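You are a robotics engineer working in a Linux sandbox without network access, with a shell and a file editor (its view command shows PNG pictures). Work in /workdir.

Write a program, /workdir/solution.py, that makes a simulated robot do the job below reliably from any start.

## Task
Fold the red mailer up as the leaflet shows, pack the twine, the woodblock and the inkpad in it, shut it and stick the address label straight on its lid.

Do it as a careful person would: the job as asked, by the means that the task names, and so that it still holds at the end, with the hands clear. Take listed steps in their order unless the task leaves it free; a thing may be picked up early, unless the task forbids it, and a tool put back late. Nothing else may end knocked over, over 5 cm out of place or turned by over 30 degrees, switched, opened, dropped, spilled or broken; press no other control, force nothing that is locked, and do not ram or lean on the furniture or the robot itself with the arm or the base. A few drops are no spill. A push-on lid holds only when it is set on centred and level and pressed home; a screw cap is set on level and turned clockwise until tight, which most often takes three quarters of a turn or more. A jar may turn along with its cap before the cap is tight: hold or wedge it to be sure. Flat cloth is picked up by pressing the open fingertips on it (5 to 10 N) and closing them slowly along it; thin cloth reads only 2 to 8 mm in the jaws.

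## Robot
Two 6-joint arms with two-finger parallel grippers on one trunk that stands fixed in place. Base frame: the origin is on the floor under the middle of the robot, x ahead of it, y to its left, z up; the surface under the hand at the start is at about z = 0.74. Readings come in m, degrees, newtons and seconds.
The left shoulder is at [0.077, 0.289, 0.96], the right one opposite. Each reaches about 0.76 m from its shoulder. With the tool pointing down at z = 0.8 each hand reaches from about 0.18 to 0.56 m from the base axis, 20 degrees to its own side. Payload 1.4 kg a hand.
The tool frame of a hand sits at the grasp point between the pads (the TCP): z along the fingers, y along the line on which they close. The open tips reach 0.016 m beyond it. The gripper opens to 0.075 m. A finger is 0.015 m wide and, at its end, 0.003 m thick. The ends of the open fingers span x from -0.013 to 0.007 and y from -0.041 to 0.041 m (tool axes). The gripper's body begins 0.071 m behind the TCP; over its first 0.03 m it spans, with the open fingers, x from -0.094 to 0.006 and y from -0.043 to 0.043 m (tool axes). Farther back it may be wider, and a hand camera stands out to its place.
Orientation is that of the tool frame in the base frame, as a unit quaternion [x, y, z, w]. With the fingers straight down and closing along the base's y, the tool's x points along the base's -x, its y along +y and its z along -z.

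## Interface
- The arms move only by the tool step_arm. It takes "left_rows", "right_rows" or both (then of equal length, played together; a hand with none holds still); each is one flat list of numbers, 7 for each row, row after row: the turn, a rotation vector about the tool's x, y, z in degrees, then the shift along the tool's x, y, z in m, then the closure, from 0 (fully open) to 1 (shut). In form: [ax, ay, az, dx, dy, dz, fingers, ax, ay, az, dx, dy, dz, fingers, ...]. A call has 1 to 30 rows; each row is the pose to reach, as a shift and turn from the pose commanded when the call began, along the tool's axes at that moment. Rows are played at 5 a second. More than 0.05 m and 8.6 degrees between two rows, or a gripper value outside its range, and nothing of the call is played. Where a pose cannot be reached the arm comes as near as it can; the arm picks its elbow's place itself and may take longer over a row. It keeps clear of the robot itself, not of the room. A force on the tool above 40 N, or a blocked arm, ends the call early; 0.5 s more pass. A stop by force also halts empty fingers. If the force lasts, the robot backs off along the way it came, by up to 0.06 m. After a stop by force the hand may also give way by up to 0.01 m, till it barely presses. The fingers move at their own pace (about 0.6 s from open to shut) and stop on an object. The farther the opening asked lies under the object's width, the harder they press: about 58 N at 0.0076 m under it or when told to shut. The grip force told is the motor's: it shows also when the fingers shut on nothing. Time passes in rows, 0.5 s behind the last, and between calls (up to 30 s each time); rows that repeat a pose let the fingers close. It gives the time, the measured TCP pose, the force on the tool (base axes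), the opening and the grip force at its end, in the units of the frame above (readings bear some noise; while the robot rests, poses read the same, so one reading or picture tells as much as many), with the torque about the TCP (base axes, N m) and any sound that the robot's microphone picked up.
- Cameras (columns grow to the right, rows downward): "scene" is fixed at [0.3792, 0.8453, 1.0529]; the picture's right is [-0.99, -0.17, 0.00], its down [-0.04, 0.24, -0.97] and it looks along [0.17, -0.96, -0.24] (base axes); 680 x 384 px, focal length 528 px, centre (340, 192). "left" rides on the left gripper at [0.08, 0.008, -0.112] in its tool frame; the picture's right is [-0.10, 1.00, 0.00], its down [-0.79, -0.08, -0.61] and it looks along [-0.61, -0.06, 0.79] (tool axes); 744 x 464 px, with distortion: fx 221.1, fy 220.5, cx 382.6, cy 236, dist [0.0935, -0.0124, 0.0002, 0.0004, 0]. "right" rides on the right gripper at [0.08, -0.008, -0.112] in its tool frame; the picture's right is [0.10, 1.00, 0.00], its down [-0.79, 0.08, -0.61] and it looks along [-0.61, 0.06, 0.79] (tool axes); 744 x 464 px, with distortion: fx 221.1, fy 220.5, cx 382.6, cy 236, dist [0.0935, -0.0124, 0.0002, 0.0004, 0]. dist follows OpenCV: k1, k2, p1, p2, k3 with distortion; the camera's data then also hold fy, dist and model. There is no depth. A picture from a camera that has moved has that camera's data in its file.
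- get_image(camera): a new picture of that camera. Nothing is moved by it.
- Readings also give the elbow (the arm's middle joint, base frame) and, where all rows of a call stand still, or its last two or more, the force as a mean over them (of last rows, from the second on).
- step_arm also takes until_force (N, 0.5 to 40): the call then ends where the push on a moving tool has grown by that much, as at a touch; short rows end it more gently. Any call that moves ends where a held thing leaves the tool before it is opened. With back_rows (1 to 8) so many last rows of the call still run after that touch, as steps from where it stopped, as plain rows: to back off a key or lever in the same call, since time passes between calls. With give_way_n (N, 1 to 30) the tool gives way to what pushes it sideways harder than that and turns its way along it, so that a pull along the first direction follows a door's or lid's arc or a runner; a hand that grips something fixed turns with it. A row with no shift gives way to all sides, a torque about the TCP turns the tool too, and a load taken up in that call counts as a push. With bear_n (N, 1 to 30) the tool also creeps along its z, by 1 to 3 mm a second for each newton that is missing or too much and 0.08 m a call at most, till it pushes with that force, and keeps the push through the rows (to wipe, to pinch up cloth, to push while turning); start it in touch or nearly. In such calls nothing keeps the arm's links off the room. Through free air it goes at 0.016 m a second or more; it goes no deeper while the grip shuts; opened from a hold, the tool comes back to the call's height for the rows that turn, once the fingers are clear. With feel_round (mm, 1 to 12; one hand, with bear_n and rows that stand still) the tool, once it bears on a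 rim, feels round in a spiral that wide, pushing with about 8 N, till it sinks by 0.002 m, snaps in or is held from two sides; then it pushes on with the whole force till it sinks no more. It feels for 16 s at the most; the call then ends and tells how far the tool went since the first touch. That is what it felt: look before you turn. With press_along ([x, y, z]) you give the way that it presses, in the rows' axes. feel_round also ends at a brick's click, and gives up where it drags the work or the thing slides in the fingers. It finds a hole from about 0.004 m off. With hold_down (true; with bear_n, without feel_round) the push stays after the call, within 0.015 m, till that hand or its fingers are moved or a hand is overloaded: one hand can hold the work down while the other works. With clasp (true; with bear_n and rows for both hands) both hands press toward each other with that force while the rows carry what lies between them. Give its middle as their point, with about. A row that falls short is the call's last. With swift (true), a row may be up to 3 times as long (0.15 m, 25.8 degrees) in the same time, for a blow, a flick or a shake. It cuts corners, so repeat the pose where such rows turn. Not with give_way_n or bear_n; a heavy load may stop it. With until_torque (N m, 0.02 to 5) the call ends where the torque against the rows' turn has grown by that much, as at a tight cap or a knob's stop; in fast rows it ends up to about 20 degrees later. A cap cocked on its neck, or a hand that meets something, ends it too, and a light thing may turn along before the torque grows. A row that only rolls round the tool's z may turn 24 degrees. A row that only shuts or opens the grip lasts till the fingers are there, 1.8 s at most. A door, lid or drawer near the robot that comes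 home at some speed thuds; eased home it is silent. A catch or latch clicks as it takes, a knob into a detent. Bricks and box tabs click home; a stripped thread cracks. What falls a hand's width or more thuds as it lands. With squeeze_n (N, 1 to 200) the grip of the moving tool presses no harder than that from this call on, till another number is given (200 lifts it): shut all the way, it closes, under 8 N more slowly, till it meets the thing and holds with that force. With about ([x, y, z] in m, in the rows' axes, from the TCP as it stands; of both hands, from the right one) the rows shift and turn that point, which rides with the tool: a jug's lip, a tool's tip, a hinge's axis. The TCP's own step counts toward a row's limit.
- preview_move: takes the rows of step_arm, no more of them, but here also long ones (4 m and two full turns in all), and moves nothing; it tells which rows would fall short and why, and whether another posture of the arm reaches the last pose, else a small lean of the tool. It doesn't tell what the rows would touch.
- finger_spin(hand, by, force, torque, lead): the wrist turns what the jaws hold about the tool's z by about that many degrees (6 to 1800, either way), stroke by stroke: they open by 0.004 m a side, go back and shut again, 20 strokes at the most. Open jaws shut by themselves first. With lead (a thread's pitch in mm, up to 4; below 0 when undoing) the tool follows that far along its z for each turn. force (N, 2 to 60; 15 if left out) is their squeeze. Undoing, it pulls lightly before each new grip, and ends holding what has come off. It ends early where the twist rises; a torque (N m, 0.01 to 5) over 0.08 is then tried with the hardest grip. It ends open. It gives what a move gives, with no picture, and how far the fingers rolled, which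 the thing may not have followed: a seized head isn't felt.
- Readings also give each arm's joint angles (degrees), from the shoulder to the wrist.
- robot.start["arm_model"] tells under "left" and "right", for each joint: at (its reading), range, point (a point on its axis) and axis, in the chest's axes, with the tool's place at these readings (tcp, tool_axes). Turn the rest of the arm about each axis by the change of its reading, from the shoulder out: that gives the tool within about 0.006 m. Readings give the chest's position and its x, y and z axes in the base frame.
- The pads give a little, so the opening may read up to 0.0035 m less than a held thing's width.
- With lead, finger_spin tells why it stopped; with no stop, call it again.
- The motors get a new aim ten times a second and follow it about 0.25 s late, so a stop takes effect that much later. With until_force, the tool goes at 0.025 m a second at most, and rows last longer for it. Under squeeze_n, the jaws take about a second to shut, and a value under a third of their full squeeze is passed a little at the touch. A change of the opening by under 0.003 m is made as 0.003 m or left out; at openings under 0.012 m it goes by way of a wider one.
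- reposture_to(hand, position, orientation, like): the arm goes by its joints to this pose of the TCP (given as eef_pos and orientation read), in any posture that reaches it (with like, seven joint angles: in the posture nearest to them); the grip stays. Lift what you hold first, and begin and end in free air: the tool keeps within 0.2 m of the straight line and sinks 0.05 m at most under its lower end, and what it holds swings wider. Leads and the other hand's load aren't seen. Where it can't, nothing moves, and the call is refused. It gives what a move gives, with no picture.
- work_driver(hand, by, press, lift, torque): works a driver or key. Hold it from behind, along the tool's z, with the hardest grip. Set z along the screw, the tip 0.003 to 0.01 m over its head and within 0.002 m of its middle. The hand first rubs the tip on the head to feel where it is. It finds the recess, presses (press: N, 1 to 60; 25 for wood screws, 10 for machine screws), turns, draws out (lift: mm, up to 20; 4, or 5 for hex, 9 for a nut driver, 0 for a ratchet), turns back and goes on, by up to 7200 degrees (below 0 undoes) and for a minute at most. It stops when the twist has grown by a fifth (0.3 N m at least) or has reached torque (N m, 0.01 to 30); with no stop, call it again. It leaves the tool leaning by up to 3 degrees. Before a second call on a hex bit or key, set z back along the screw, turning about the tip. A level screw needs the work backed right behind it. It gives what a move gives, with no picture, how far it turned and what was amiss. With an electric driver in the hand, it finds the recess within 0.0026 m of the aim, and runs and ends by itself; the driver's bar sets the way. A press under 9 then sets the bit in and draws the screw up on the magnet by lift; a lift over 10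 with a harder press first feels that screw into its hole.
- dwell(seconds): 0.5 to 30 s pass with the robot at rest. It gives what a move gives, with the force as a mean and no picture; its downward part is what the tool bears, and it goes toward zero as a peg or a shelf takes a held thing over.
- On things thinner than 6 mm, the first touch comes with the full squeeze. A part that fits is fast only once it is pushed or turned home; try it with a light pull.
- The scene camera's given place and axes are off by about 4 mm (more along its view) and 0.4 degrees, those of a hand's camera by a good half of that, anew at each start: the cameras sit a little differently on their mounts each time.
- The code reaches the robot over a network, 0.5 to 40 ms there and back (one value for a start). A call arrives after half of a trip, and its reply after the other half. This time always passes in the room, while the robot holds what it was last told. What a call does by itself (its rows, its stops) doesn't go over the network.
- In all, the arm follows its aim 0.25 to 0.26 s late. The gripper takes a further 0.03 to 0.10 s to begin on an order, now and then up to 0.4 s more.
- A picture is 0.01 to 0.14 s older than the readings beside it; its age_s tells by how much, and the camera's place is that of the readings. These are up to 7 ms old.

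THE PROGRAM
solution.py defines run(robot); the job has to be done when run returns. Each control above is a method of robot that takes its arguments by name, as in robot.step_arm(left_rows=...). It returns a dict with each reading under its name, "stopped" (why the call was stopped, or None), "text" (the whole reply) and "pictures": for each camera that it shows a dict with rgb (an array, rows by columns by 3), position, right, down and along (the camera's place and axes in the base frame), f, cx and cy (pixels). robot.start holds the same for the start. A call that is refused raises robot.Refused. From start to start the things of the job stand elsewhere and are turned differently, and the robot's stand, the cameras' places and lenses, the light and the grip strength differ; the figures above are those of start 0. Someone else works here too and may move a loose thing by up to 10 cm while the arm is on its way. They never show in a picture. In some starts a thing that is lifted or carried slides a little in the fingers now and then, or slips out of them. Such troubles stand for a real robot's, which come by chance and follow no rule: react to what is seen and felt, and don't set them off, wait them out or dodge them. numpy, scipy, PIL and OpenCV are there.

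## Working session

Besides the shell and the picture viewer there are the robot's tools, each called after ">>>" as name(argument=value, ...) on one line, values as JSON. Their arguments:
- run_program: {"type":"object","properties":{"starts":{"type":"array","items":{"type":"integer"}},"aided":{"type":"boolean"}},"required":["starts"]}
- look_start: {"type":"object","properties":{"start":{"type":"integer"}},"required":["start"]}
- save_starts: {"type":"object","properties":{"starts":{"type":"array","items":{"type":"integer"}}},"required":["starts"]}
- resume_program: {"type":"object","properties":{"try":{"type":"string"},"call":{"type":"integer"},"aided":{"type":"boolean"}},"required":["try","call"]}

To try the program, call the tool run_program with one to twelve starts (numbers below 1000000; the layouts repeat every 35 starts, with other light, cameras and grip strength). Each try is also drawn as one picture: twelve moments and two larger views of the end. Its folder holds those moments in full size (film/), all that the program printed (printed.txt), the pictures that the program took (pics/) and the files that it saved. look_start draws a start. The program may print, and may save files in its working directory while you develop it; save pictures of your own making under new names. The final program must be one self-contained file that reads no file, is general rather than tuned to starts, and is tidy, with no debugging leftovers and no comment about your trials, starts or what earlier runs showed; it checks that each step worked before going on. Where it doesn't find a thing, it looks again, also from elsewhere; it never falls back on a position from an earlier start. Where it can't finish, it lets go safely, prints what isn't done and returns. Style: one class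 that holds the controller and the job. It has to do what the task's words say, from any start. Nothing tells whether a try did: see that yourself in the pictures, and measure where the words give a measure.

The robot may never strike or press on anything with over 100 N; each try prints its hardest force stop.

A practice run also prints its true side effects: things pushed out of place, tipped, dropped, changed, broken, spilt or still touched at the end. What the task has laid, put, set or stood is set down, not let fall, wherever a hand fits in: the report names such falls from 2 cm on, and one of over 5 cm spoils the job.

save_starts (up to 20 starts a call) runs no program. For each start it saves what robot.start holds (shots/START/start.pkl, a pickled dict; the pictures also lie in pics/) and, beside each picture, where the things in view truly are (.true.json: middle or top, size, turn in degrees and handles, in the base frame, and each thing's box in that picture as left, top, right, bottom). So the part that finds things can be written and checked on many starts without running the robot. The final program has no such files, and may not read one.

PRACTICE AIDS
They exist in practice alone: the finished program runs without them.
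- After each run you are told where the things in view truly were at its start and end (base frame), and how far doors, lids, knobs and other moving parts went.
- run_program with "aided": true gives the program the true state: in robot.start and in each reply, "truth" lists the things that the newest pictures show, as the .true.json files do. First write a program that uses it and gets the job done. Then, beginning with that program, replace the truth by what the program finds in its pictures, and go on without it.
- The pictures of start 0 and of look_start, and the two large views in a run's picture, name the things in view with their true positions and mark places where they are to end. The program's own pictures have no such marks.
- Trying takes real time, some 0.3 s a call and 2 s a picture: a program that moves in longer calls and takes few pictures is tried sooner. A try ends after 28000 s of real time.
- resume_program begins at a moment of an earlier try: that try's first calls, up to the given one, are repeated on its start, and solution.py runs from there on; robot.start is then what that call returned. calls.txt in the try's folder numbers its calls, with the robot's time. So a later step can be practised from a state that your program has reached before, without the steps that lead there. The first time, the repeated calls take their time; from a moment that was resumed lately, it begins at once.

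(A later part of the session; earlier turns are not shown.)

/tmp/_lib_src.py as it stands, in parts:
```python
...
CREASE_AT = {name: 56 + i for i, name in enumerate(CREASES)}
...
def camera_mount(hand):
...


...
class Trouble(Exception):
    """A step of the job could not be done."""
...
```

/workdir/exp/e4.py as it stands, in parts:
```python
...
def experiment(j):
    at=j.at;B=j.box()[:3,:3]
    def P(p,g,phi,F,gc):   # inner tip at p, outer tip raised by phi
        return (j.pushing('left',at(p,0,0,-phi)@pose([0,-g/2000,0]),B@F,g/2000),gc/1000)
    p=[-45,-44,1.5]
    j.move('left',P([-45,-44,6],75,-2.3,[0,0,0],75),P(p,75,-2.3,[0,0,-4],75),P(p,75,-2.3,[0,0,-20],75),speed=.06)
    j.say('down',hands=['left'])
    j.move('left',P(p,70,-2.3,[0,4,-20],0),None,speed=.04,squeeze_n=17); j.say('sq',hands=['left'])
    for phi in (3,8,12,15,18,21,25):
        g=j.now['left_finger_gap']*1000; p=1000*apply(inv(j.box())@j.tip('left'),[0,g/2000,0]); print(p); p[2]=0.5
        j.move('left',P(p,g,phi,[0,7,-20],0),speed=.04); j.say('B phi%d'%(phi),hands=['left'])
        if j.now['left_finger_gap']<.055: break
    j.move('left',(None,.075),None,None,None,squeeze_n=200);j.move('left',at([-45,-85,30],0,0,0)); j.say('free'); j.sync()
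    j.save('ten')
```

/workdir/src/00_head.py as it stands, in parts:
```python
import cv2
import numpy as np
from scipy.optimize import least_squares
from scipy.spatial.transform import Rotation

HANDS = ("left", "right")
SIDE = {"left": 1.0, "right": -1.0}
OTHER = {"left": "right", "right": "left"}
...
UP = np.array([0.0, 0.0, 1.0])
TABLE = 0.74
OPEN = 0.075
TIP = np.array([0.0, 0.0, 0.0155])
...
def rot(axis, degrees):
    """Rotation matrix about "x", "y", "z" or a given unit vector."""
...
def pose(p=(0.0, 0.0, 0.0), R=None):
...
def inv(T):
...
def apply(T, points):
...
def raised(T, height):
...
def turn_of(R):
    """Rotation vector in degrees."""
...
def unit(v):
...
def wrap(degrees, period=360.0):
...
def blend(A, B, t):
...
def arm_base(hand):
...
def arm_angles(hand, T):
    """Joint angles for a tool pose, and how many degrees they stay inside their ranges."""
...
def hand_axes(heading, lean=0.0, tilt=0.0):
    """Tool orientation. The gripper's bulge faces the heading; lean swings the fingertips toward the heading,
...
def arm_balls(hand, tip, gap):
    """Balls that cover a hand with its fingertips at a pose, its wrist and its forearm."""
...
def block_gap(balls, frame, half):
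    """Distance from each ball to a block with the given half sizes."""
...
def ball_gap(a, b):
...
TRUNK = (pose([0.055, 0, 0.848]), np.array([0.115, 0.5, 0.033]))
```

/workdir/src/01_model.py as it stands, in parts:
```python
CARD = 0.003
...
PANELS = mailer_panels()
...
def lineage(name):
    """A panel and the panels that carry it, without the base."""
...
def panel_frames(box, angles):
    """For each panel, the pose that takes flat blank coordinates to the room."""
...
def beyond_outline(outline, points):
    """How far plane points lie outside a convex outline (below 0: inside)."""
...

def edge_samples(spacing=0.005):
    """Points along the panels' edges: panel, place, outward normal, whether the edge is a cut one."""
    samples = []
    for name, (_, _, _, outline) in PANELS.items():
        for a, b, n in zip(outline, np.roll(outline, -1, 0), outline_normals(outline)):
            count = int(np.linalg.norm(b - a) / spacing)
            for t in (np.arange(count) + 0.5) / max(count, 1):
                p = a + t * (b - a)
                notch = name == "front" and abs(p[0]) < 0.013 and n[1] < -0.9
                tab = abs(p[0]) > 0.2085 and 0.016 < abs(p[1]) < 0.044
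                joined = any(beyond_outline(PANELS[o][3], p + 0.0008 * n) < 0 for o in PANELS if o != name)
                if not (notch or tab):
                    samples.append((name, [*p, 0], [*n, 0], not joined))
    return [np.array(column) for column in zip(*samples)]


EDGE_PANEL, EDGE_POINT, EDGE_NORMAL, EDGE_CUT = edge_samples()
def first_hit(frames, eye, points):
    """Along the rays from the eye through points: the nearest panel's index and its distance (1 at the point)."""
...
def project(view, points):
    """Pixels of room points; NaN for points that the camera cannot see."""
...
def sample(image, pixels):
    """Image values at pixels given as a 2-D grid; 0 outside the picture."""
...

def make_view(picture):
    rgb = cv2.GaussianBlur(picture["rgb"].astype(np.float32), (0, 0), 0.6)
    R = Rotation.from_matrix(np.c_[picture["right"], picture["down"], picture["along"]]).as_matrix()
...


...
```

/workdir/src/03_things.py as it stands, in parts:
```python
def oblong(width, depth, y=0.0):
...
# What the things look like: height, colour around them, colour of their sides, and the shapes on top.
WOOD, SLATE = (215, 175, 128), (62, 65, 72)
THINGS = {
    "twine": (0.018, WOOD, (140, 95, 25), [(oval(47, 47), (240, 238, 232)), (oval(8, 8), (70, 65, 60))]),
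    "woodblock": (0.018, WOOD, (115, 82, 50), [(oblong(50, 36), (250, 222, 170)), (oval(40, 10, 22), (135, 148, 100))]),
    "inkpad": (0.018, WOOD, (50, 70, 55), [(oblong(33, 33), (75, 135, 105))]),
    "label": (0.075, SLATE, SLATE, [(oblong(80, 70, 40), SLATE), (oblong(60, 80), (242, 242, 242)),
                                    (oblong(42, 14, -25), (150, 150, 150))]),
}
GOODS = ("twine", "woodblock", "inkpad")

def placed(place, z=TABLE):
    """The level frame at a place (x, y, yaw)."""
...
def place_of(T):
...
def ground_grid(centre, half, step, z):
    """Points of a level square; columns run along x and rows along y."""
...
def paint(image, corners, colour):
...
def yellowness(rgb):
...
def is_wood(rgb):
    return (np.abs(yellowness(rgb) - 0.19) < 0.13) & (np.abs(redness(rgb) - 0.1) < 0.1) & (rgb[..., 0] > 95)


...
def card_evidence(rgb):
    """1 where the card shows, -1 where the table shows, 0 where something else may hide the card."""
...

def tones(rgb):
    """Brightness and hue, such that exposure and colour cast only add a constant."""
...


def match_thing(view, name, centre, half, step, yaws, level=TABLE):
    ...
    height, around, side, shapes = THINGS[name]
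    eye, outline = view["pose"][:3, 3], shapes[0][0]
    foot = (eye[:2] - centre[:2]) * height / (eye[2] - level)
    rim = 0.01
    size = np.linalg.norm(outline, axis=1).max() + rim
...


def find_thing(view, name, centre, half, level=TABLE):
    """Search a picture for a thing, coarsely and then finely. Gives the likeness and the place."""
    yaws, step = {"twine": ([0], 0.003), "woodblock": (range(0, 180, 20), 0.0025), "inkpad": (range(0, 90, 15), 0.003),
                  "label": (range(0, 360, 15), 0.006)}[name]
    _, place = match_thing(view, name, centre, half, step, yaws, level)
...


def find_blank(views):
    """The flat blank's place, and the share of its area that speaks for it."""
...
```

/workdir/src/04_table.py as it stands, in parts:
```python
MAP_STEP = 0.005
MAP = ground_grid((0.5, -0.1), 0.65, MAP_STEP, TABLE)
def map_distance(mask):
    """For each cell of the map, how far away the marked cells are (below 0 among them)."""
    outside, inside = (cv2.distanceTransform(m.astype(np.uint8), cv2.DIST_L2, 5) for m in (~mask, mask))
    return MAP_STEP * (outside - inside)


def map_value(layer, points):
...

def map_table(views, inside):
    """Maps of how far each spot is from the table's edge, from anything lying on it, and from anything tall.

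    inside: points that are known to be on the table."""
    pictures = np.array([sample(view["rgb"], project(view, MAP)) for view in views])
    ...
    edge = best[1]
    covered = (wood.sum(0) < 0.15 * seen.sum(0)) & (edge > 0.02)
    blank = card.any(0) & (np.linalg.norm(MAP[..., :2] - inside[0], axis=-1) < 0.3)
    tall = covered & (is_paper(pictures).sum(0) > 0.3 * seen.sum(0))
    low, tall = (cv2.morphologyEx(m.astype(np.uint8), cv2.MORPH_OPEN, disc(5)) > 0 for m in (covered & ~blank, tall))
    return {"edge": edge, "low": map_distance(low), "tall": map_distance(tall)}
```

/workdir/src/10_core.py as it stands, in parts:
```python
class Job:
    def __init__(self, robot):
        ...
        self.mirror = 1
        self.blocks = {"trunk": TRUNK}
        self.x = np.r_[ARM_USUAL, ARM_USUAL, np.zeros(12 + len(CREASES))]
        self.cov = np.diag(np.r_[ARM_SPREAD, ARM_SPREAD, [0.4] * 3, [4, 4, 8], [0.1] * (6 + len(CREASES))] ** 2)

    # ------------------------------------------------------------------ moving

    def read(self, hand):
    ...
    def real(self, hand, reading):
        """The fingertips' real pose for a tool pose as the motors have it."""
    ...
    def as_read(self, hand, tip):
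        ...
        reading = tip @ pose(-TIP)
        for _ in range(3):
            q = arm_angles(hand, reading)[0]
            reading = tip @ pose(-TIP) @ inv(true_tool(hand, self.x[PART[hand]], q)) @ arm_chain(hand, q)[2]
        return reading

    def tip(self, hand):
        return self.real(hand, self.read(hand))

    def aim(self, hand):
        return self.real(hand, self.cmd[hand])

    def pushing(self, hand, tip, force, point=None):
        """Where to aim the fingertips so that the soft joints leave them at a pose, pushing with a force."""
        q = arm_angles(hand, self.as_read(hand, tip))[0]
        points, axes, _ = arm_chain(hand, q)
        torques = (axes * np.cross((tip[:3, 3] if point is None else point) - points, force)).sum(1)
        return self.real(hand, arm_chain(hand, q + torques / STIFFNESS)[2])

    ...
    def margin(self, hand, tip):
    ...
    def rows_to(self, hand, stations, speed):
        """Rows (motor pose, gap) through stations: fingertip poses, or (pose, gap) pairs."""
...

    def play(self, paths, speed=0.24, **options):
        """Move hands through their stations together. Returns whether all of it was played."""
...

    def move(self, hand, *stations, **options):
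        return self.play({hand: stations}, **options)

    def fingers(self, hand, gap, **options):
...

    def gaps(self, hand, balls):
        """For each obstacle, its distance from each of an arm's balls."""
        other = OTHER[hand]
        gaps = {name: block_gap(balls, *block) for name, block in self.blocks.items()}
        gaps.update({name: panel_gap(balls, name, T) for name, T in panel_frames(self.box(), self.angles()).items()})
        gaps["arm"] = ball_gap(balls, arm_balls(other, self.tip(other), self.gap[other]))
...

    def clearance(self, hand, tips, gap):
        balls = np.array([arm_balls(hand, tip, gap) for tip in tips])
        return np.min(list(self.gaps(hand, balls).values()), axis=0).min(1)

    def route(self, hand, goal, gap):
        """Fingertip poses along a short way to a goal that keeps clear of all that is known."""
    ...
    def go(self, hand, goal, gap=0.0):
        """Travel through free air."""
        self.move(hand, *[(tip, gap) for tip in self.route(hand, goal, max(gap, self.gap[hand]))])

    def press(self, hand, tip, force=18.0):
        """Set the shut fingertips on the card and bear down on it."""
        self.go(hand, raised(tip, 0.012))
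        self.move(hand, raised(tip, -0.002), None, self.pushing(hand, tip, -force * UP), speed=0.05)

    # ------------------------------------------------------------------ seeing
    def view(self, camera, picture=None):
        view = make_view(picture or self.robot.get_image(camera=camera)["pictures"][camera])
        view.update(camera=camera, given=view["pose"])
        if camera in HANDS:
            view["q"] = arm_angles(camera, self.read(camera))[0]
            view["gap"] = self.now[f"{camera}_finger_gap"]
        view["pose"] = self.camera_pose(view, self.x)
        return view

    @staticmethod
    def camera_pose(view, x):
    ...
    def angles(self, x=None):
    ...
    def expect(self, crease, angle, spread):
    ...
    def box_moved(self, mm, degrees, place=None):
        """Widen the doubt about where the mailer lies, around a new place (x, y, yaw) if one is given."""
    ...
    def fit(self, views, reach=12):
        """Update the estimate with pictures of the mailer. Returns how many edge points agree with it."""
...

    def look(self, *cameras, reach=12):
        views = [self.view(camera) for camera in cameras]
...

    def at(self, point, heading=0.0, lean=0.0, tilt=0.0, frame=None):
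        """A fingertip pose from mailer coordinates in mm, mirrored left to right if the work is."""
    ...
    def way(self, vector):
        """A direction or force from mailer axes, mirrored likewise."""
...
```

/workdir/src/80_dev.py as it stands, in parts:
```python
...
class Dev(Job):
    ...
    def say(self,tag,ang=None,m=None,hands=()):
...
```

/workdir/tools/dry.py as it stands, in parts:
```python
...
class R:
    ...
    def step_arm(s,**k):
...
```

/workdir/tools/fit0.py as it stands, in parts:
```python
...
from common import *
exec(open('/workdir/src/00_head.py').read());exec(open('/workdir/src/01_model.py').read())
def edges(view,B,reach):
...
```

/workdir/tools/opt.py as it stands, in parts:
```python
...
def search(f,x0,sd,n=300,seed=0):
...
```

View /workdir/view/a.jpg

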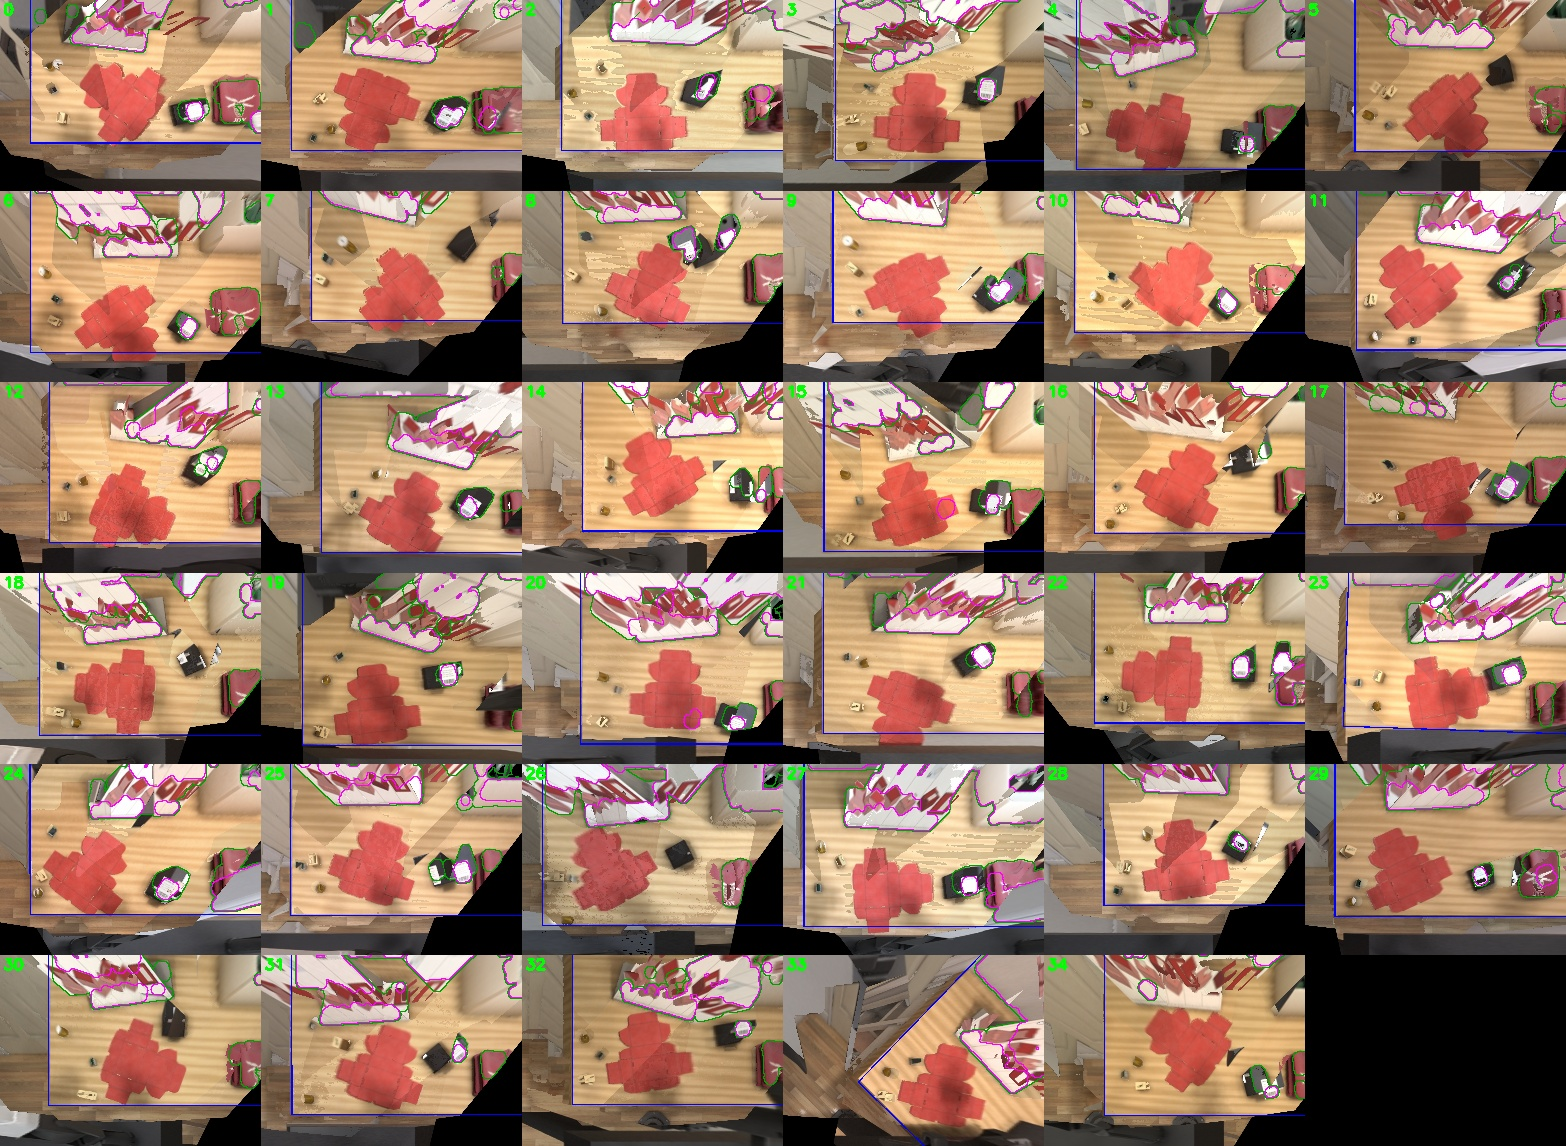

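```bash
cd /workdir && cp -r src src_old && python3 - <<'EOF'
import re
def sub(f,a,b,n=1):
    s=open(f).read(); assert a in s,(f,a); open(f,'w').write(s.replace(a,b) if n==0 else s.replace(a,b,n))
f='src/01_model.py'
sub(f,'''def make_view(picture):
    rgb = cv2.GaussianBlur(picture["rgb"].astype(np.float32), (0, 0), 0.6)''','''def make_view(picture, balance):
    rgb = cv2.GaussianBlur(picture["rgb"] * np.float32(balance), (0, 0), 0.6)''')
sub(f,'''def edge_samples(''','''def blank_gap(box, points):
    """How far points lie outside the flat blank, seen from above."""
    local = apply(inv(box), points)
    return np.min([beyond_outline(panel[3], local) for panel in PANELS.values()], axis=0)


def edge_samples(''')
f='src/03_things.py'
sub(f,"(np.abs(yellowness(rgb) - 0.19) < 0.13)","(np.abs(yellowness(rgb) - 0.19) < 0.115)")
sub(f,'''def tones(''','''def straighten(view):
    """A small picture of the card evidence without the lens's distortion, its focal length and centre."""
    focal, centre = (350, (225, 128)) if view["camera"] == "scene" else (110, (160, 110))
    x, y = np.meshgrid(*(np.arange(-c, c + 1) / focal for c in centre))
    rgb = sample(view["rgb"], project(view, apply(view["pose"], np.stack([x, y, np.ones_like(x)], -1))))
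    return card_evidence(rgb), focal, centre


def overlap(view, frames):
    """The card evidence of a picture, summed over the model's silhouette."""
    evidence, focal, centre = view["straight"]
    mask = np.zeros(evidence.shape, np.uint8)
    for name, frame in frames.items():
        T = inv(view["pose"]) @ frame
        corners = PANELS[name][3] @ T[:3, :2].T + T[:3, 3]
        ahead = corners[:, 2] > 0.01
        if not ahead.all():
            cuts = [a + (b - a) * (0.01 - a[2]) / (b[2] - a[2]) for a in corners[ahead] for b in corners[~ahead]]
            corners = np.array([*corners[ahead], *cuts])
        if len(corners):
            paint(mask, corners[:, :2] / corners[:, 2:] * focal + centre, 1)
    return float((evidence * mask).sum())


def tones(''')
sub(f,'''    eye, outline = view["pose"][:3, 3], shapes[0][0]
''','''    eye, outline = view["pose"][:3, 3], shapes[0][0]
    around = around if level == TABLE else RED
''')
sub(f,"WOOD, SLATE = (215, 175, 128), (62, 65, 72)","WOOD, SLATE, RED = (215, 175, 128), (62, 65, 72), (160, 50, 45)")
sub(f,'''    "label": (0.075, SLATE, SLATE, [(oblong(80, 70, 40), SLATE), (oblong(60, 80), (242, 242, 242)),
                                    (oblong(42, 14, -25), (150, 150, 150))]),
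''','''    "label": (0.075, SLATE, SLATE, [(oblong(80, 70, 40), SLATE), *LABEL]),
    "stuck label": (0.0, RED, RED, LABEL),
''')
sub(f,"THINGS = {","LABEL = [(oblong(60, 80), (242, 242, 242)), (oblong(42, 14, -25), (150, 150, 150))]\nTHINGS = {")
sub(f,'''GOODS = ("twine", "woodblock", "inkpad")''','''
# The goods: width between the fingers, turns at which they can be gripped, slot in the mailer (mm), the hand's lean.
GOODS = {
    "twine": (0.047, range(0, 360, 20), (18, 23), 36),
    "woodblock": (0.036, (0, 180), (-30, -10), 24),
    "inkpad": (0.034, (0, 90, 180, 270), (24, -23), 18),
}''')
sub(f,'''    yaws, step = {"twine": ([0], 0.003), "woodblock": (range(0, 180, 20), 0.0025), "inkpad": (range(0, 90, 15), 0.003),
                  "label": (range(0, 360, 15), 0.006)}[name]''','''    yaws, step = {"twine": ([0], 0.003), "woodblock": (range(0, 180, 20), 0.0025),
                  "inkpad": (range(0, 90, 15), 0.003)}.get(name, (range(0, 360, 15), 0.006))''')
f='src/04_table.py'
sub(f,"def map_table(views, inside):","def map_table(views, inside, known):")
sub(f,"inside: points that are known to be on the table.","inside: points that are surely on the table; known: cells under things that are kept track of elsewhere.")
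sub(f,'''(edge > 0.02)
    blank = card.any(0) & (np.linalg.norm(MAP[..., :2] - inside[0], axis=-1) < 0.3)
''','''(edge > 0.02) & ~known
''')
sub(f,"(covered & ~blank, tall)","(covered, tall)")
sub(f,'''    return {"edge": edge, "low": map_distance(low), "tall": map_distance(tall)}
''','''    return {"edge": edge, "low": map_distance(low), "tall": map_distance(tall)}

''')
sub(f,"return MAP_STEP * (outside - inside)","return (MAP_STEP * (outside - inside)).clip(-1, 1)")
f='src/10_core.py'
sub(f,'''        self.blocks = {"trunk": TRUNK}
''','''        self.blocks = {"trunk": TRUNK}
        self.things = {}
        self.map = dict.fromkeys(("edge", "low", "tall"), np.ones(MAP.shape[:2]))
        self.balance = {}
''')
s=open(f).read(); a=s.index('    def play('); b=s.index('    def move(')
s=s[:a]+'''    def play(self, paths, speed=0.24, carrying=False):
        """Move hands through their stations together. Returns whether all of it was played."""
        rows = {hand: self.rows_to(hand, stations, speed) for hand, stations in paths.items()}
        length = max(map(len, rows.values()))
        rows = {hand: own + own[-1:] * (length - len(own)) for hand, own in rows.items()}
        for first in range(0, length, 30):
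            flat, begin = {}, dict(self.cmd)
            for hand, own in rows.items():
                steps = [(inv(begin[hand]) @ T, gap) for T, gap in own[first:first + 30]]
                flat[f"{hand}_rows"] = [float(v) for D, gap in steps
                                        for v in (*turn_of(D), *D[:3, 3], np.clip(1 - gap / OPEN, 0, 1))]
                self.cmd[hand], self.gap[hand] = own[first:first + 30][-1]
            self.now = self.robot.step_arm(**flat)
            if self.now["stopped"] or "out of reach" in self.now["text"]:
                self.cmd = {hand: self.read(hand) for hand in HANDS}
                row = re.search(r"in row (\\d+).*left the tool", self.now["text"])
                if carrying or not row:
                    return False
                # Card that gives way between the fingers ends a call too; both hands then take up their aims again.
                rest = {hand: rows[hand][min(first + int(row[1]), length) - 1:] if hand in rows
                        else [(begin[hand], self.gap[hand])] for hand in HANDS}
                return self.play({hand: [(self.real(hand, T), gap) for T, gap in rest[hand]] for hand in HANDS})
        return True

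'''+s[b:]
open(f,'w').write(s)
sub(f,'''    def gaps(self, hand, balls):
        """For each obstacle, its distance from each of an arm's balls."""
        other = OTHER[hand]
        gaps = {name: block_gap(balls, *block) for name, block in self.blocks.items()}
''','''    def settle(self, hand, tip):
        """Make up for what the joints fall short of a pose in free air."""
        for _ in range(3):
            miss = inv(self.tip(hand)) @ tip
            if np.linalg.norm(miss[:3, 3]) < 0.0025 and np.linalg.norm(turn_of(miss)) < 1.5:
                break
            self.move(hand, self.aim(hand) @ blend(np.eye(4), miss, 0.8))

    def room_gaps(self, balls):
        """For each fixed obstacle, its distance from each ball."""
        gaps = {name: block_gap(balls, *block) for name, block in self.blocks.items()}
        gaps["tall"] = map_value(self.map["tall"], balls) - balls[..., 3] + 0.3 * (balls[..., 2] - TABLE)
        return gaps

    def gaps(self, hand, balls):
        """For each obstacle, its distance from each of an arm's balls."""
        other = OTHER[hand]
        gaps = self.room_gaps(balls)
        gaps.update({name: block_gap(balls, placed(self.things[name]), [*THINGS[name][3][0][0].max(0), 0.018])
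                     for name in GOODS if name in self.things})
''')
sub(f,'''    def clearance(self, hand, tips, gap):
        balls = np.array([arm_balls(hand, tip, gap) for tip in tips])
        return np.min(list(self.gaps(hand, balls).values()), axis=0).min(1)
''','''    def clearance(self, hand, tips, gap, but=()):
        balls = np.array([arm_balls(hand, tip, gap) for tip in tips])
        return np.min([gaps for name, gaps in self.gaps(hand, balls).items() if name not in but], axis=0).min(1)

    def ease(self, hand, tips, gap, but=()):
        """How much room each of some poses leaves, to obstacles and (2 mm for a degree) to the joints' limits."""
        return np.minimum(self.clearance(hand, tips, gap, but), [0.002 * self.margin(hand, tip) for tip in tips])
''')
sub(f,'''        self.move(hand, *[(tip, gap) for tip in self.route(hand, goal, max(gap, self.gap[hand]))])
''','''        for _ in range(3):
            if self.move(hand, *[(tip, gap) for tip in self.route(hand, goal, max(gap, self.gap[hand]))]):
                return
        raise Trouble(f"the {hand} hand is held up on its way")

    def park(self, *hands):
        """Take hands out of the way, to where their cameras overlook the table."""
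        for hand in hands:
            self.go(hand, pose([0.29, 0.34 * SIDE[hand], 0.94], hand_axes(-55 * SIDE[hand], 15)))

    def let_go(self, hand, gap, back=0.05):
        """Stop pushing, open the fingers and draw them straight back."""
        self.move(hand, (self.tip(hand), gap), None, self.tip(hand) @ pose([0, 0, -back]), speed=0.12)

    def lift(self, *hands, height=0.025):
        self.play({hand: [raised(self.tip(hand), height)] for hand in hands})
''')
sub(f,'''        self.go(hand, raised(tip, 0.012))
''','''        self.go(hand, raised(tip, 0.012))
        self.settle(hand, raised(tip, 0.012))
''')
sub(f,'''        view = make_view(picture or self.robot.get_image(camera=camera)["pictures"][camera])
''','''        picture = picture or self.robot.get_image(camera=camera)["pictures"][camera]
        if camera not in self.balance:
            view = make_view(picture, 1)
            rgb = sample(view["rgb"], project(view, ground_grid((0.48, -0.05), 0.25, 0.01, TABLE)))
            ratio = WOOD / np.median(np.r_[rgb[is_wood(rgb) & (rgb[..., 0] < 250)], [WOOD]], axis=0)
            self.balance[camera] = ratio / ratio[0]
        view = make_view(picture, self.balance[camera])
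''')
sub(f,'''        view["pose"] = self.camera_pose(view, self.x)
        return view
''','''        view["pose"] = self.camera_pose(view, self.x)
        view["straight"] = straighten(view)
        return view
''')
sub(f,'''            view["gap"] = self.now[f"{camera}_finger_gap"]
''','')
s=open(f).read(); a=s.index('    def look('); b=s.index('    def at(')
s=s[:a]+'''    def likeness(self, views, x):
        frames = panel_frames(self.box(x), self.angles(x))
        return sum(overlap(view, frames) for view in views)

    def look(self, *cameras, scan=()):
        """Take pictures and update the estimate: first by the silhouette, which finds a mailer that was moved and
        the creases to scan (name, lowest and highest angle), then by the edges."""
        views = [self.view(camera) for camera in cameras or HANDS]
        x, best = self.x.copy(), self.likeness(views, self.x)

        def improve(changes, gain):
            nonlocal x, best
            trials = [np.where(np.arange(len(x)) == index, value, x) for index, value in changes]
            scores = [self.likeness(views, trial) for trial in trials]
            better = max(scores) > best + gain
            if better:
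                x, best = trials[np.argmax(scores)], max(scores)
            return better

        for step in (16, 8, 4):
            for crease, low, high in scan:
                improve([(CREASE_AT[crease], angle) for angle in np.linspace(low, high, 96 // step)], 60)
            while improve([(index, x[index] + way * size) for way in (-1, 1)
                           for index, size in ((52, step / 3), (53, step), (54, step))], 100):
                pass
        if np.abs(x - self.x)[52:55] @ [3, 1, 1] > 10:
            self.box_moved(4, 2, place_of(self.box(x)))
        for crease, _, _ in scan:
            self.expect(crease, x[CREASE_AT[crease]], 4)
        self.fit(views)
        return views

'''+s[b:]
open(f,'w').write(s)
sub('src/00_head.py',"import cv2\nimport numpy as np\nfrom scipy.optimize import least_squares\n","import re\n\nimport cv2\nimport numpy as np\n")
sub('src/00_head.py','HANDS = ("left", "right")','HANDS = LEFT, RIGHT = "left", "right"')
EOF
cat > src/20_survey.py <<'EOF'

    # ------------------------------------------------------------------ finding things

    def watch(self, hand, spot, distance=0.15, rank=0):
        """Take a picture of a spot with a hand's camera, from the easiest pose or a later one."""
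        tips = [pose(spot, hand_axes(heading, lean)) @ pose([-0.02, 0, -distance])
                for heading in range(-150, 151, 30) for lean in (0, 20, 40, 55)]
        merit = self.ease(hand, tips, OPEN).clip(None, 0.03) - [0.0001 * abs(lean - 25) for lean in (0, 20, 40, 55)] * np.ones((11, 1)).repeat(1, 1).ravel()[0] if False else None
EOF
cat > src/20_survey.py <<'EOF'

    # ------------------------------------------------------------------ finding things

    def watch(self, hand, spot, distance=0.15):
        """Take a picture of a spot with a hand's camera."""
        tips = [pose(spot, hand_axes(heading, lean)) @ pose([-0.02, 0, -distance])
                for heading in range(-150, 151, 30) for lean in (0, 20, 40, 55)]
        frames, now = panel_frames(self.box(), self.angles()), inv(self.tip(hand))
        eyes = [apply(tip, camera_mount(hand)[:3, 3] - TIP) for tip in tips]
        cost = [0.00005 * np.linalg.norm(turn_of(now @ tip)) - 0.02 * unit(eye - spot)[2]
                + 0.02 * (first_hit(frames, eye, np.array([spot]))[1][0] < 0.9) for tip, eye in zip(tips, eyes)]
        self.go(hand, tips[np.argmax(self.ease(hand, tips, OPEN).clip(None, 0.03) - cost)], OPEN)
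        return self.view(hand)

    def locate(self, name):
        """Look for a thing where it was last seen, and then all over its side of the table."""
        hand, z = LEFT if name in GOODS else RIGHT, TABLE + THINGS[name][0]
        spots = [(0.45, 0.2), (0.3, 0.15), (0.62, 0.2), (0.55, 0.0)] if name in GOODS else \
            [(0.45, -0.38), (0.28, -0.5), (0.6, -0.4), (0.12, -0.62)]
        for spot in [self.things[name][:2]] * (name in self.things) + spots if name in self.things else spots:
            for distance, half in ((0.17, 0.17), (0.12, 0.06)):
                try:
                    likeness, place = find_thing(self.watch(hand, [*spot, z], distance), name, np.array(spot), half)
                except Trouble:
                    break
                self.seen(name, likeness, place)  # dev
                if likeness < 0.6 or map_value(self.map["edge"], place) < -0.06:
                    break
                if np.linalg.norm(place[:2] - spot) < 0.04 and likeness > 0.68:
                    self.things[name] = place
                    return
                spot = place[:2]
        raise Trouble(f"the {name} is not to be seen")

    def survey(self):
        """Find the blank, gauge both arms against its outline, and map the table with what lies on it."""
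        views = [self.view(camera, picture) for camera, picture in self.robot.start["pictures"].items()]
        self.box_moved(15, 5, (0.42, 0, 0))
        self.park(*HANDS)
        views += [self.view(camera) for camera in (*HANDS, "scene")]
        share, place = find_blank(views[-3:])
        if share < 0.4:
            views = [self.watch(hand, [0.42, 0.1 * SIDE[hand], TABLE], 0.22) for hand in HANDS]
            share, place = find_blank(views)
        if share < 0.4:
            raise Trouble("the flat mailer is not to be seen")
        self.box_moved(15, 5, place)
        self.fit(views[-3:], 32)
        middle = np.array([0.385, np.clip(place[1], -0.08, 0.06), TABLE])
        for hand in HANDS:
            for x, y, z, heading, lean, tilt in GAUGING:
                side = SIDE[hand]
                self.move(hand, pose(middle + [x, side * y, z], hand_axes(side * heading, lean, side * tilt)), None)
                views.append(self.view(hand))
                self.fit(views[-1:], 20)
            self.park(hand)
        self.say('gauged')  # dev
        for view in views:
            view["pose"] = self.camera_pose(view, self.x)
        for name, centre in (*((name, (0.47, 0.15)) for name in GOODS), ("label", (0.38, -0.42))):
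            finds = [find_thing(view, name, np.array(centre), 0.33) for view in views[:6]
                     if view["camera"] != (RIGHT if name in GOODS else LEFT)]
            support = [sum(max(likeness - 0.5, 0) for likeness, other in finds if np.hypot(*(other - place)[:2]) < 0.025)
                       for _, place in finds]
            self.things[name] = finds[np.argmax(support)][1]
            self.seen(name, max(support), self.things[name])  # dev
            if max(support) < 0.55:
                self.locate(name)
        feeder = placed(self.things["label"], TABLE + 0.0375) @ pose([0, 0.031, 0])
        self.blocks["feeder"] = feeder, np.array([0.06, 0.072, 0.038])
        known = (blank_gap(self.box(), MAP) < 0.02) | (np.linalg.norm(MAP - feeder[:3, 3], axis=-1) < 0.15)
        for name in GOODS:
            known |= np.linalg.norm(MAP[..., :2] - self.things[name][:2], axis=-1) < 0.05
        self.map = map_table(views, np.array([self.box()[:2, 3], *(self.things[name][:2] for name in GOODS)]), known)
        self.show_map(views)  # dev
EOF
sed -i 's/for spot in \[self.things\[name\]\[:2\]\] \* (name in self.things) + spots if name in self.things else spots:/for spot in [self.things[name][:2], *spots]:/' src/20_survey.py
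cat > src/05_plan.py <<'EOF'
# Poses from which the left hand's camera gauges its arm: shift from the middle of the work, heading, lean, tilt.
GAUGING = [(0, 0.07, 0.12, -60, 15, 0), (0.08, 0.2, 0.11, -100, 5, -15), (-0.02, 0.16, 0.11, -80, 40, 10),
           (0.1, 0.05, 0.06, -40, 35, 0), (0.05, 0, 0.05, 0, 15, -20), (-0.05, 0, 0.045, -45, -10, 0),
           (0, 0.02, 0.045, -110, 20, 25), (-0.01, 0.12, 0.1, -10, 0, 15)]

# The two sites where the mailer is folded: the best place, the hands' most awkward poses (point in mm, heading,
# lean, tilt) and the points that need the table under them.
WALL_SITE = ((0.41, -0.05, 0),
             {RIGHT: [((30, -135, 4), 0, 0, 45), ((-22, -130, 4), 0, 0, 45), ((30, -80, 0), 0, 0, -4),
                      ((-10, -46, 2), 0, 0, 40), ((-22, -15, 30), 0, 0, 32)],
              LEFT: [((0, 296, 4), 0, 0, -48), ((-35, 240, 0), 0, 0, 4), ((-35, 245, 15), 0, 0, -21),
                     ((0, 22, 197), 0, 16, -10), ((-45, 12, 2), 0, 25, 0), ((0, 15, 27), 0, 0, -15),
                     ((-50, -60, 25), 0, 27, 0)]},
             [(30, -125), (-22, -125), (-35, 282), (0, 285), (-70, -56), (-70, 56)])
SIDE_SITE = ((0.40, 0.0, -90),
             {hand: [((s * x, y, z), 90 + s * turn, lean, s * tilt) for (x, y, z), turn, lean, tilt in
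                     (((228, -25, 8), 0, 10, 45), ((125, -80, 28), 45, 25, 15), ((115, 115, 25), 10, 45, 39),
                      ((45, 55, 10), 5, 42, 9), ((50, -56, 23), 90, 27, 0), ((58, 95, 118), 90, 60, 19),
                      ((85, 0, 6), 0, 30, 0))] for hand, s in ((RIGHT, 1), (LEFT, -1))},
             [(-88, -50), (88, -50), (-88, 56), (88, 56)])

# Spots on the flat blank (mm) that fingertips may bear on to slide it, and the point that it is turned about.
BLANK_SPOTS = [(s * x, y, 2) for s in (-1, 1) for x, y in
               ((185, 0), (117, 0), (108, -80), (108, 80), (98, 180), (50, -85), (45, 248), (45, 170), (50, 0), (50, 85))]
HUB = np.array([0.0, 0.055, 0.0])


EOF
cat > src/25_goods.py <<'EOF'

    # ------------------------------------------------------------------ handling the goods

    @staticmethod
    def hold(place, turn, lean, level=TABLE):
        """The fingertip pose that holds one of the goods at a place."""
        return placed(place, level + 0.013) @ pose(R=hand_axes(turn, lean)) @ pose([0.002, 0, 0.005])

    def best_hold(self, name, place, leans, turns=None):
        """The room that the best way to hold a thing at a place leaves, with its turn and lean."""
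        width, own_turns, _, _ = GOODS[name]
        ways = [(turn, lean) for turn in turns or own_turns for lean in leans]
        tips = [self.hold(place, *way) for way in ways]
        room = np.minimum(self.ease(LEFT, tips, width + 0.024, (name, "table", *self.flat_panels())),
                          self.ease(LEFT, [raised(tip, 0.04) for tip in tips], width + 0.024, (name, "table")))
        best = np.argmax(room.clip(None, 0.025) + 0.1 * room - [0.0001 * lean for _, lean in ways])
        return room[best], *ways[best]

    def flat_panels(self):
        return [name for name in PANELS if all(abs(self.angles()[crease]) < 3 for crease in lineage(name))]

    def draw_nearer(self, name):
        """Bear on a thing that is too far off to be gripped and draw it toward the shoulder."""
        spot = placed(self.things[name], TABLE + 0.018)[:3, 3]
        hand = min(HANDS, key=lambda hand: np.linalg.norm(spot - arm_base(hand)))
        out = unit((spot - arm_base(hand)) * [1, 1, 0])
        heading = np.degrees(np.arctan2(out[1], out[0]))
        tips = [pose(spot - 0.004 * out, hand_axes(heading - 90 * s, lean, s * tilt))
                for s in (-1, 1) for tilt in (20, 35, 45, 55) for lean in (0, 20)]
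        self.park(OTHER[hand])
        tip = tips[np.argmax(self.ease(hand, tips, 0, (name, "table")))]
        self.press(hand, tip, 5)
        self.move(hand, self.pushing(hand, pose(-0.075 * out) @ tip, -5 * UP - 2 * out), speed=0.05)
        self.lift(hand, height=0.04)
        self.things[name][:2] -= 0.07 * out[:2]

    def pick_up(self, name, turn, lean):
        """Grip a thing, after a last look from just above it, and lift it. Returns whether it is in the hand."""
        width, gap = GOODS[name][0], min(GOODS[name][0] + 0.028, OPEN)
        self.go(LEFT, self.hold(self.things[name], turn, lean) @ pose([0, 0, -0.05]), gap)
        likeness, place = find_thing(self.view(LEFT), name, self.things[name], 0.03)
        self.seen(name, likeness, place)  # dev
        change = wrap(place[2] - self.things[name][2], GOODS[name][1][1]) * (name != "twine")
        if likeness < 0.6 or abs(change) > 25:
            return False
        self.things[name] = np.array([*place[:2], self.things[name][2] + change])
        tip = self.hold(self.things[name], turn, lean)
        self.move(LEFT, tip @ pose([0, 0, -0.02]), raised(tip, 0.003), speed=0.1)
        self.settle(LEFT, tip)
        self.fingers(LEFT, width - 0.007)
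        self.say('gripped', hands=[LEFT])  # dev
        self.move(LEFT, raised(tip, 0.035), speed=0.1, carrying=True)
        return self.holds(name)

    def holds(self, name):
        return abs(self.now["left_finger_gap"] - GOODS[name][0]) < 0.0055 and self.now["left_grip_force"] > 8

    def put_down(self, name, tip, height):
        """Lower a thing that is held over a pose, let go of it and draw the fingers back."""
        if self.move(LEFT, tip @ pose([0, 0, -0.014]), speed=0.1, carrying=True):
            self.settle(LEFT, raised(tip, 0.008))
            self.move(LEFT, raised(self.aim(LEFT), -0.011), speed=0.04)
        self.say('down', hands=[LEFT])  # dev
        self.move(LEFT, (None, GOODS[name][0] + 0.007), None, self.aim(LEFT) @ pose([0, 0, -height]), speed=0.12)

    def carry(self, name, goal):
        """Take a thing in the hand to a pose. Returns whether it is still held."""
        return self.move(LEFT, *self.route(LEFT, goal, GOODS[name][0] + 0.01), speed=0.2, carrying=True) and self.holds(name)

    def set_aside(self, name, room):
        """Move a thing to a handy spot of the table. room: for each map cell, how far it is from where it must not be."""
        for other in GOODS:
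            if other != name:
                room = np.minimum(room, np.linalg.norm(MAP[..., :2] - self.things[other][:2], axis=-1) - 0.035)
        reach = np.linalg.norm(MAP - arm_base(LEFT) * [1, 1, 0] - TABLE * UP, axis=-1)
        room = np.min([room, self.map["edge"] + 0.02, self.map["low"] - 0.03, MAP[..., 0] - 0.19, 0.68 - reach,
                       MAP[..., 1] + 0.1], axis=0)
        for _ in range(6):
            self.locate(name)
            merit = room.clip(None, 0.06) - 0.03 * np.linalg.norm(MAP[..., :2] - self.things[name][:2], axis=-1)
            spot = MAP[np.unravel_index((merit - 0.05 * np.abs(reach - 0.43)).argmax(), merit.shape)]
            goal = (*spot[:2], 0)
            ways = [(self.best_hold(name, self.things[name], [lean]), self.best_hold(name, goal, [lean], range(-90, 91, 30)))
                    for lean in (0, 12, 24, 36)]
            (ease, turn, lean), (_, heading, _) = max(ways, key=lambda way: min(way[0][0], way[1][0], 0.015))
            self.note('aside', name, spot[:2] * 1000, 'room %.3f ease %.3f' % (map_value(room, spot), ease), turn, lean, heading)  # dev
            if ease < 0.004:
                self.draw_nearer(name)
                continue
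            tip = self.hold(goal, heading, lean)
            if self.pick_up(name, turn, lean) and self.carry(name, tip @ pose([0, 0, -0.045])):
                self.put_down(name, tip, 0.05)
                self.things[name] = np.array([*spot[:2], heading - turn])
                return
            self.let_go(LEFT, OPEN, 0.02)
            self.things[name][:2] = self.tip(LEFT)[:2, 3]
        raise Trouble(f"the {name} could not be moved")

    def packed(self, name):
        """Whether a thing is seen lying in the mailer."""
        self.go(LEFT, self.at([0, -10, 105], 90, 40), OPEN)
        self.box_moved(3, 1.5)
        likeness, place = find_thing(self.look()[0], name, self.box()[:3, 3], 0.075, TABLE + CARD)
        self.seen(name, likeness, place)  # dev
        if likeness > 0.6 and (np.abs(apply(inv(self.box()), [*place[:2], TABLE])[:2]) < [0.07, 0.045]).all():
            self.things[name] = place
            return True
        return False

    def pack(self, name):
        _, _, (x, y), lean = GOODS[name]
        self.mirror = 1
        self.park(RIGHT)

        def slot():
            return self.hold(place_of(self.box() @ pose([x / 1000, y / 1000, 0])), 90, lean, TABLE + CARD)

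        for _ in range(6):
            self.locate(name)
            ease, turn, _ = self.best_hold(name, self.things[name], [lean])
            self.note('pack', name, 'ease %.3f' % ease, turn)  # dev
            if ease < 0.004:
                beside = apply(inv(self.box()), MAP)
                self.set_aside(name, np.maximum(np.abs(beside[..., 0]) - 0.13, -beside[..., 1] - 0.1))
                continue
            if self.pick_up(name, turn, lean) and self.carry(name, slot() @ pose([0, 0, -0.1])):
                self.box_moved(2, 1)
                self.look()
                self.move(LEFT, slot() @ pose([0, 0, -0.08]), speed=0.1, carrying=True)
                self.put_down(name, slot(), 0.1)
            else:
                self.let_go(LEFT, OPEN, 0.02)
                self.things[name][:2] = self.tip(LEFT)[:2, 3]
            if self.packed(name):
                return
        raise Trouble(f"the {name} could not be packed")
EOF
cat > src/27_site.py <<'EOF'

    # ------------------------------------------------------------------ laying the blank ready

    def card_room(self, box, shifts=np.zeros((1, 3))):
        """How far the flat blank stays from fixed things, at a pose and shifted from it."""
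        rim = apply(box, EDGE_POINT[EDGE_CUT][::4]) + shifts[:, None]
        feeder = block_gap(np.concatenate([rim, 0 * rim[..., :1]], -1), *self.blocks["feeder"])
        return np.minimum(feeder, map_value(self.map["low"], rim)).min(1)

    def site_balls(self, place, poses):
        return np.array([arm_balls(hand, self.at(*station, placed(place)), 0.02)
                         for hand in HANDS for station in poses[hand]])

    def choose_site(self, usual, poses, supports, flat):
        """The place near the usual one that leaves the hands room for some poses and the mailer on the table."""
        best = -np.inf, None
        shifts = [np.array([x, y, yaw]) for x in np.arange(-0.03, 0.07, 0.015) for y in np.arange(-0.14, 0.21, 0.02)
                  for yaw in (-30, -20, -10, 0, 10, 20)]
        for cost, shift in sorted((np.linalg.norm(shift * [0.2, 0.08, 0.0006]), tuple(shift)) for shift in shifts):
            place = np.add(usual, shift)
            box = placed(place)
            room = min(0.025, self.card_room(box)[0] if flat else 1,
                       map_value(self.map["edge"], apply(box, np.c_[supports, np.zeros(len(supports))] / 1000)).min())
            if room - cost > best[0]:
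                room = min(room, *(gaps.min() for gaps in self.room_gaps(self.site_balls(place, poses)).values()))
            if room - cost > best[0]:
                room = min(room, *(0.002 * self.margin(hand, self.at(*station, box))
                                   for hand in HANDS for station in poses[hand]))
            if room - cost > best[0]:
                best = room - cost, place
        self.note('site', best[1] * [1000, 1000, 1], '%.3f' % best[0])  # dev
        return best[1]

    def plan_slide(self, goal):
        """Poses of the flat blank, in small steps to a place, that keep it on the table and off other things."""
        start = place_of(self.box())
        first, last = (apply(placed(place), HUB) for place in (start, goal))
        shifts, short = ground_grid((0, 0), 0.12, 0.015, 0).reshape(-1, 3), wrap(goal[2] - start[2])
        goods = np.array([placed(self.things[name])[:3, 3] for name in GOODS])
        plans = []
        for turn in [short] + [short - 360 * np.sign(short)] * int(abs(short) > 140):
            count = int(max(abs(turn) / 10, np.linalg.norm(last - first) / 0.03)) + 1
            path, merits, shift = [], [], np.zeros(3)
            for i in range(1, count + 1):
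                hub = first + (last - first) * i / count
                box = placed([*hub[:2], start[2] + turn * i / count], TABLE + CARD / 2) @ pose(-HUB)
                room = np.min([self.card_room(box, shifts), map_value(self.map["edge"], hub + shifts) - 0.06,
                               0.1 - np.abs(hub[0] + shifts[:, 0] - 0.42)], axis=0)
                merit = (room.clip(None, 0.025) + 0.15 * blank_gap(box, goods - shifts[:, None]).clip(-0.02, 0.045).sum(1)
                         - 0.03 * np.linalg.norm(shifts, axis=1) - 0.04 * np.linalg.norm(shifts - shift, axis=1)
                         - (np.linalg.norm(shifts, axis=1) > 0.04 * (count - i) + 1e-6))
                shift = shifts[merit.argmax()]
                path.append(pose(shift) @ box)
                merits.append(merit.max())
            plans.append((min(merits) + np.mean(merits) - 0.0001 * abs(turn), path))
        return max(plans, key=lambda plan: plan[0])[1]

    def slide(self, path, spots):
        """Bear on two spots of the mailer and slide it along as many of some poses as both hands can follow."""
        path = [self.box(), *path]

        def bearing(hand, point):
            out = (point - arm_base(hand))[:2]
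            lean = np.clip(170 * (np.linalg.norm(out) - 0.4), -8, 35)
            return pose(point, rot(np.cross([*unit(out), 0], UP), lean) @ hand_axes(-15 * SIDE[hand], 0, -8 * SIDE[hand]))

        tracks = {hand: [] for hand in HANDS}
        for hand in HANDS:
            for spot in spots:
                track = []
                for box in path[:11]:
                    tip = bearing(hand, apply(box, np.divide(spot, 1000)))
                    balls = arm_balls(hand, tip, 0)
                    if (map_value(self.map["edge"], tip[:3, 3]) < 0.025 or arm_angles(hand, tip @ pose(-TIP))[1] < 12
                            or min(gaps.min() for gaps in self.room_gaps(balls).values()) < 0.015):
                        break
                    track.append((tip, balls))
                tracks[hand].append(track)
        best = 0, None
        for left in tracks[LEFT]:
            for right in tracks[RIGHT]:
                pairs = []
                for (a, own), (b, other) in zip(left, right):
                    if a[1, 3] - b[1, 3] < 0.08 or ball_gap(own, other).min() < 0.035:
                        break
                    pairs.append((a, b))
                if len(pairs) > 1:
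                    a, b = (tip[:3, 3] for tip in pairs[0])
                    merit = (len(pairs) - 1) * min(np.linalg.norm(a - b), 0.26) - 0.1 * abs(a[0] + b[0] - 0.8)
                    best = max(best, (merit + 1, pairs), key=lambda entry: entry[0])
        if best[1] is None:
            raise Trouble("the hands cannot both reach the mailer")
        strokes = {}
        for hand, tips in zip(HANDS, zip(*best[1])):
            if ball_gap(arm_balls(hand, tips[0], 0), arm_balls(OTHER[hand], self.tip(OTHER[hand]), 0)).min() < 0.04:
                self.park(OTHER[hand])
            self.go(hand, raised(tips[0], 0.015))
            strokes[hand] = [raised(tips[0], -0.002), self.pushing(hand, tips[0], -7 * UP), None]
            strokes[hand] += [self.pushing(hand, b, 4 * unit(b[:3, 3] - a[:3, 3] + 1e-6) - 7 * UP)
                              for a, b in zip(tips, tips[1:])]
        steps = [(blend(a[0], b[0], t), blend(a[1], b[1], t)) for t in (0,) for a, b in ()]
        for stations in strokes.values():
            moving = [stations[1], *stations[3:]]
            stations[3:] = [blend(a, b, t) for a, b in zip(moving, moving[1:]) for t in (1 / 3, 2 / 3, 1)]
        self.play(strokes)
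        self.say('slid', hands=HANDS)  # dev
        self.lift(*HANDS, height=0.06)
        self.box_moved(10, 4, place_of(path[len(best[1]) - 1]))
        self.look(*HANDS, "scene")

    def lies_at(self, place):
        miss = place_of(self.box()) - place
        return np.hypot(*miss[:2]) < 0.012 and abs(wrap(miss[2])) < 4

    def lay_ready(self):
        """Choose where to fold, clear the goods out of the way and slide the blank there."""
        self.wall_site, self.side_site = self.choose_site(*WALL_SITE, True), self.choose_site(*SIDE_SITE, False)
        turning = [blend(placed(self.wall_site), placed(self.side_site), t) for t in np.linspace(0, 1, 9)]
        flaps = [np.linalg.norm((np.abs(apply(inv(box), MAP)[..., :2]) - [0.212, 0.06]).clip(0), axis=-1) for box in turning]
        balls = np.concatenate([*self.site_balls(self.wall_site, WALL_SITE[1]), *self.site_balls(self.side_site, SIDE_SITE[1])])
        low = [np.linalg.norm(MAP[..., :2] - ball[:2], axis=-1) - ball[3] for ball in balls if ball[2] - ball[3] < TABLE + 0.026]
        room = np.min([blank_gap(box, MAP) for box in [*self.plan_slide(self.wall_site), turning[-1]]] + flaps + low, axis=0)
        for name in sorted(GOODS, key=lambda name: map_value(room, self.things[name])):
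            if map_value(room, self.things[name]) < 0.036:
                self.set_aside(name, np.minimum(room, blank_gap(self.box(), MAP)))
        self.park(LEFT)
        self.box_moved(2, 1)
        self.look(*HANDS, "scene")
        for _ in range(9):
            if self.lies_at(self.wall_site):
                return
            self.slide(self.plan_slide(self.wall_site), BLANK_SPOTS)
        raise Trouble("the blank would not slide into place")
EOF
sed -i '/steps = \[(blend(a\[0\]/d' src/27_site.py
```

```text
(no output)
```

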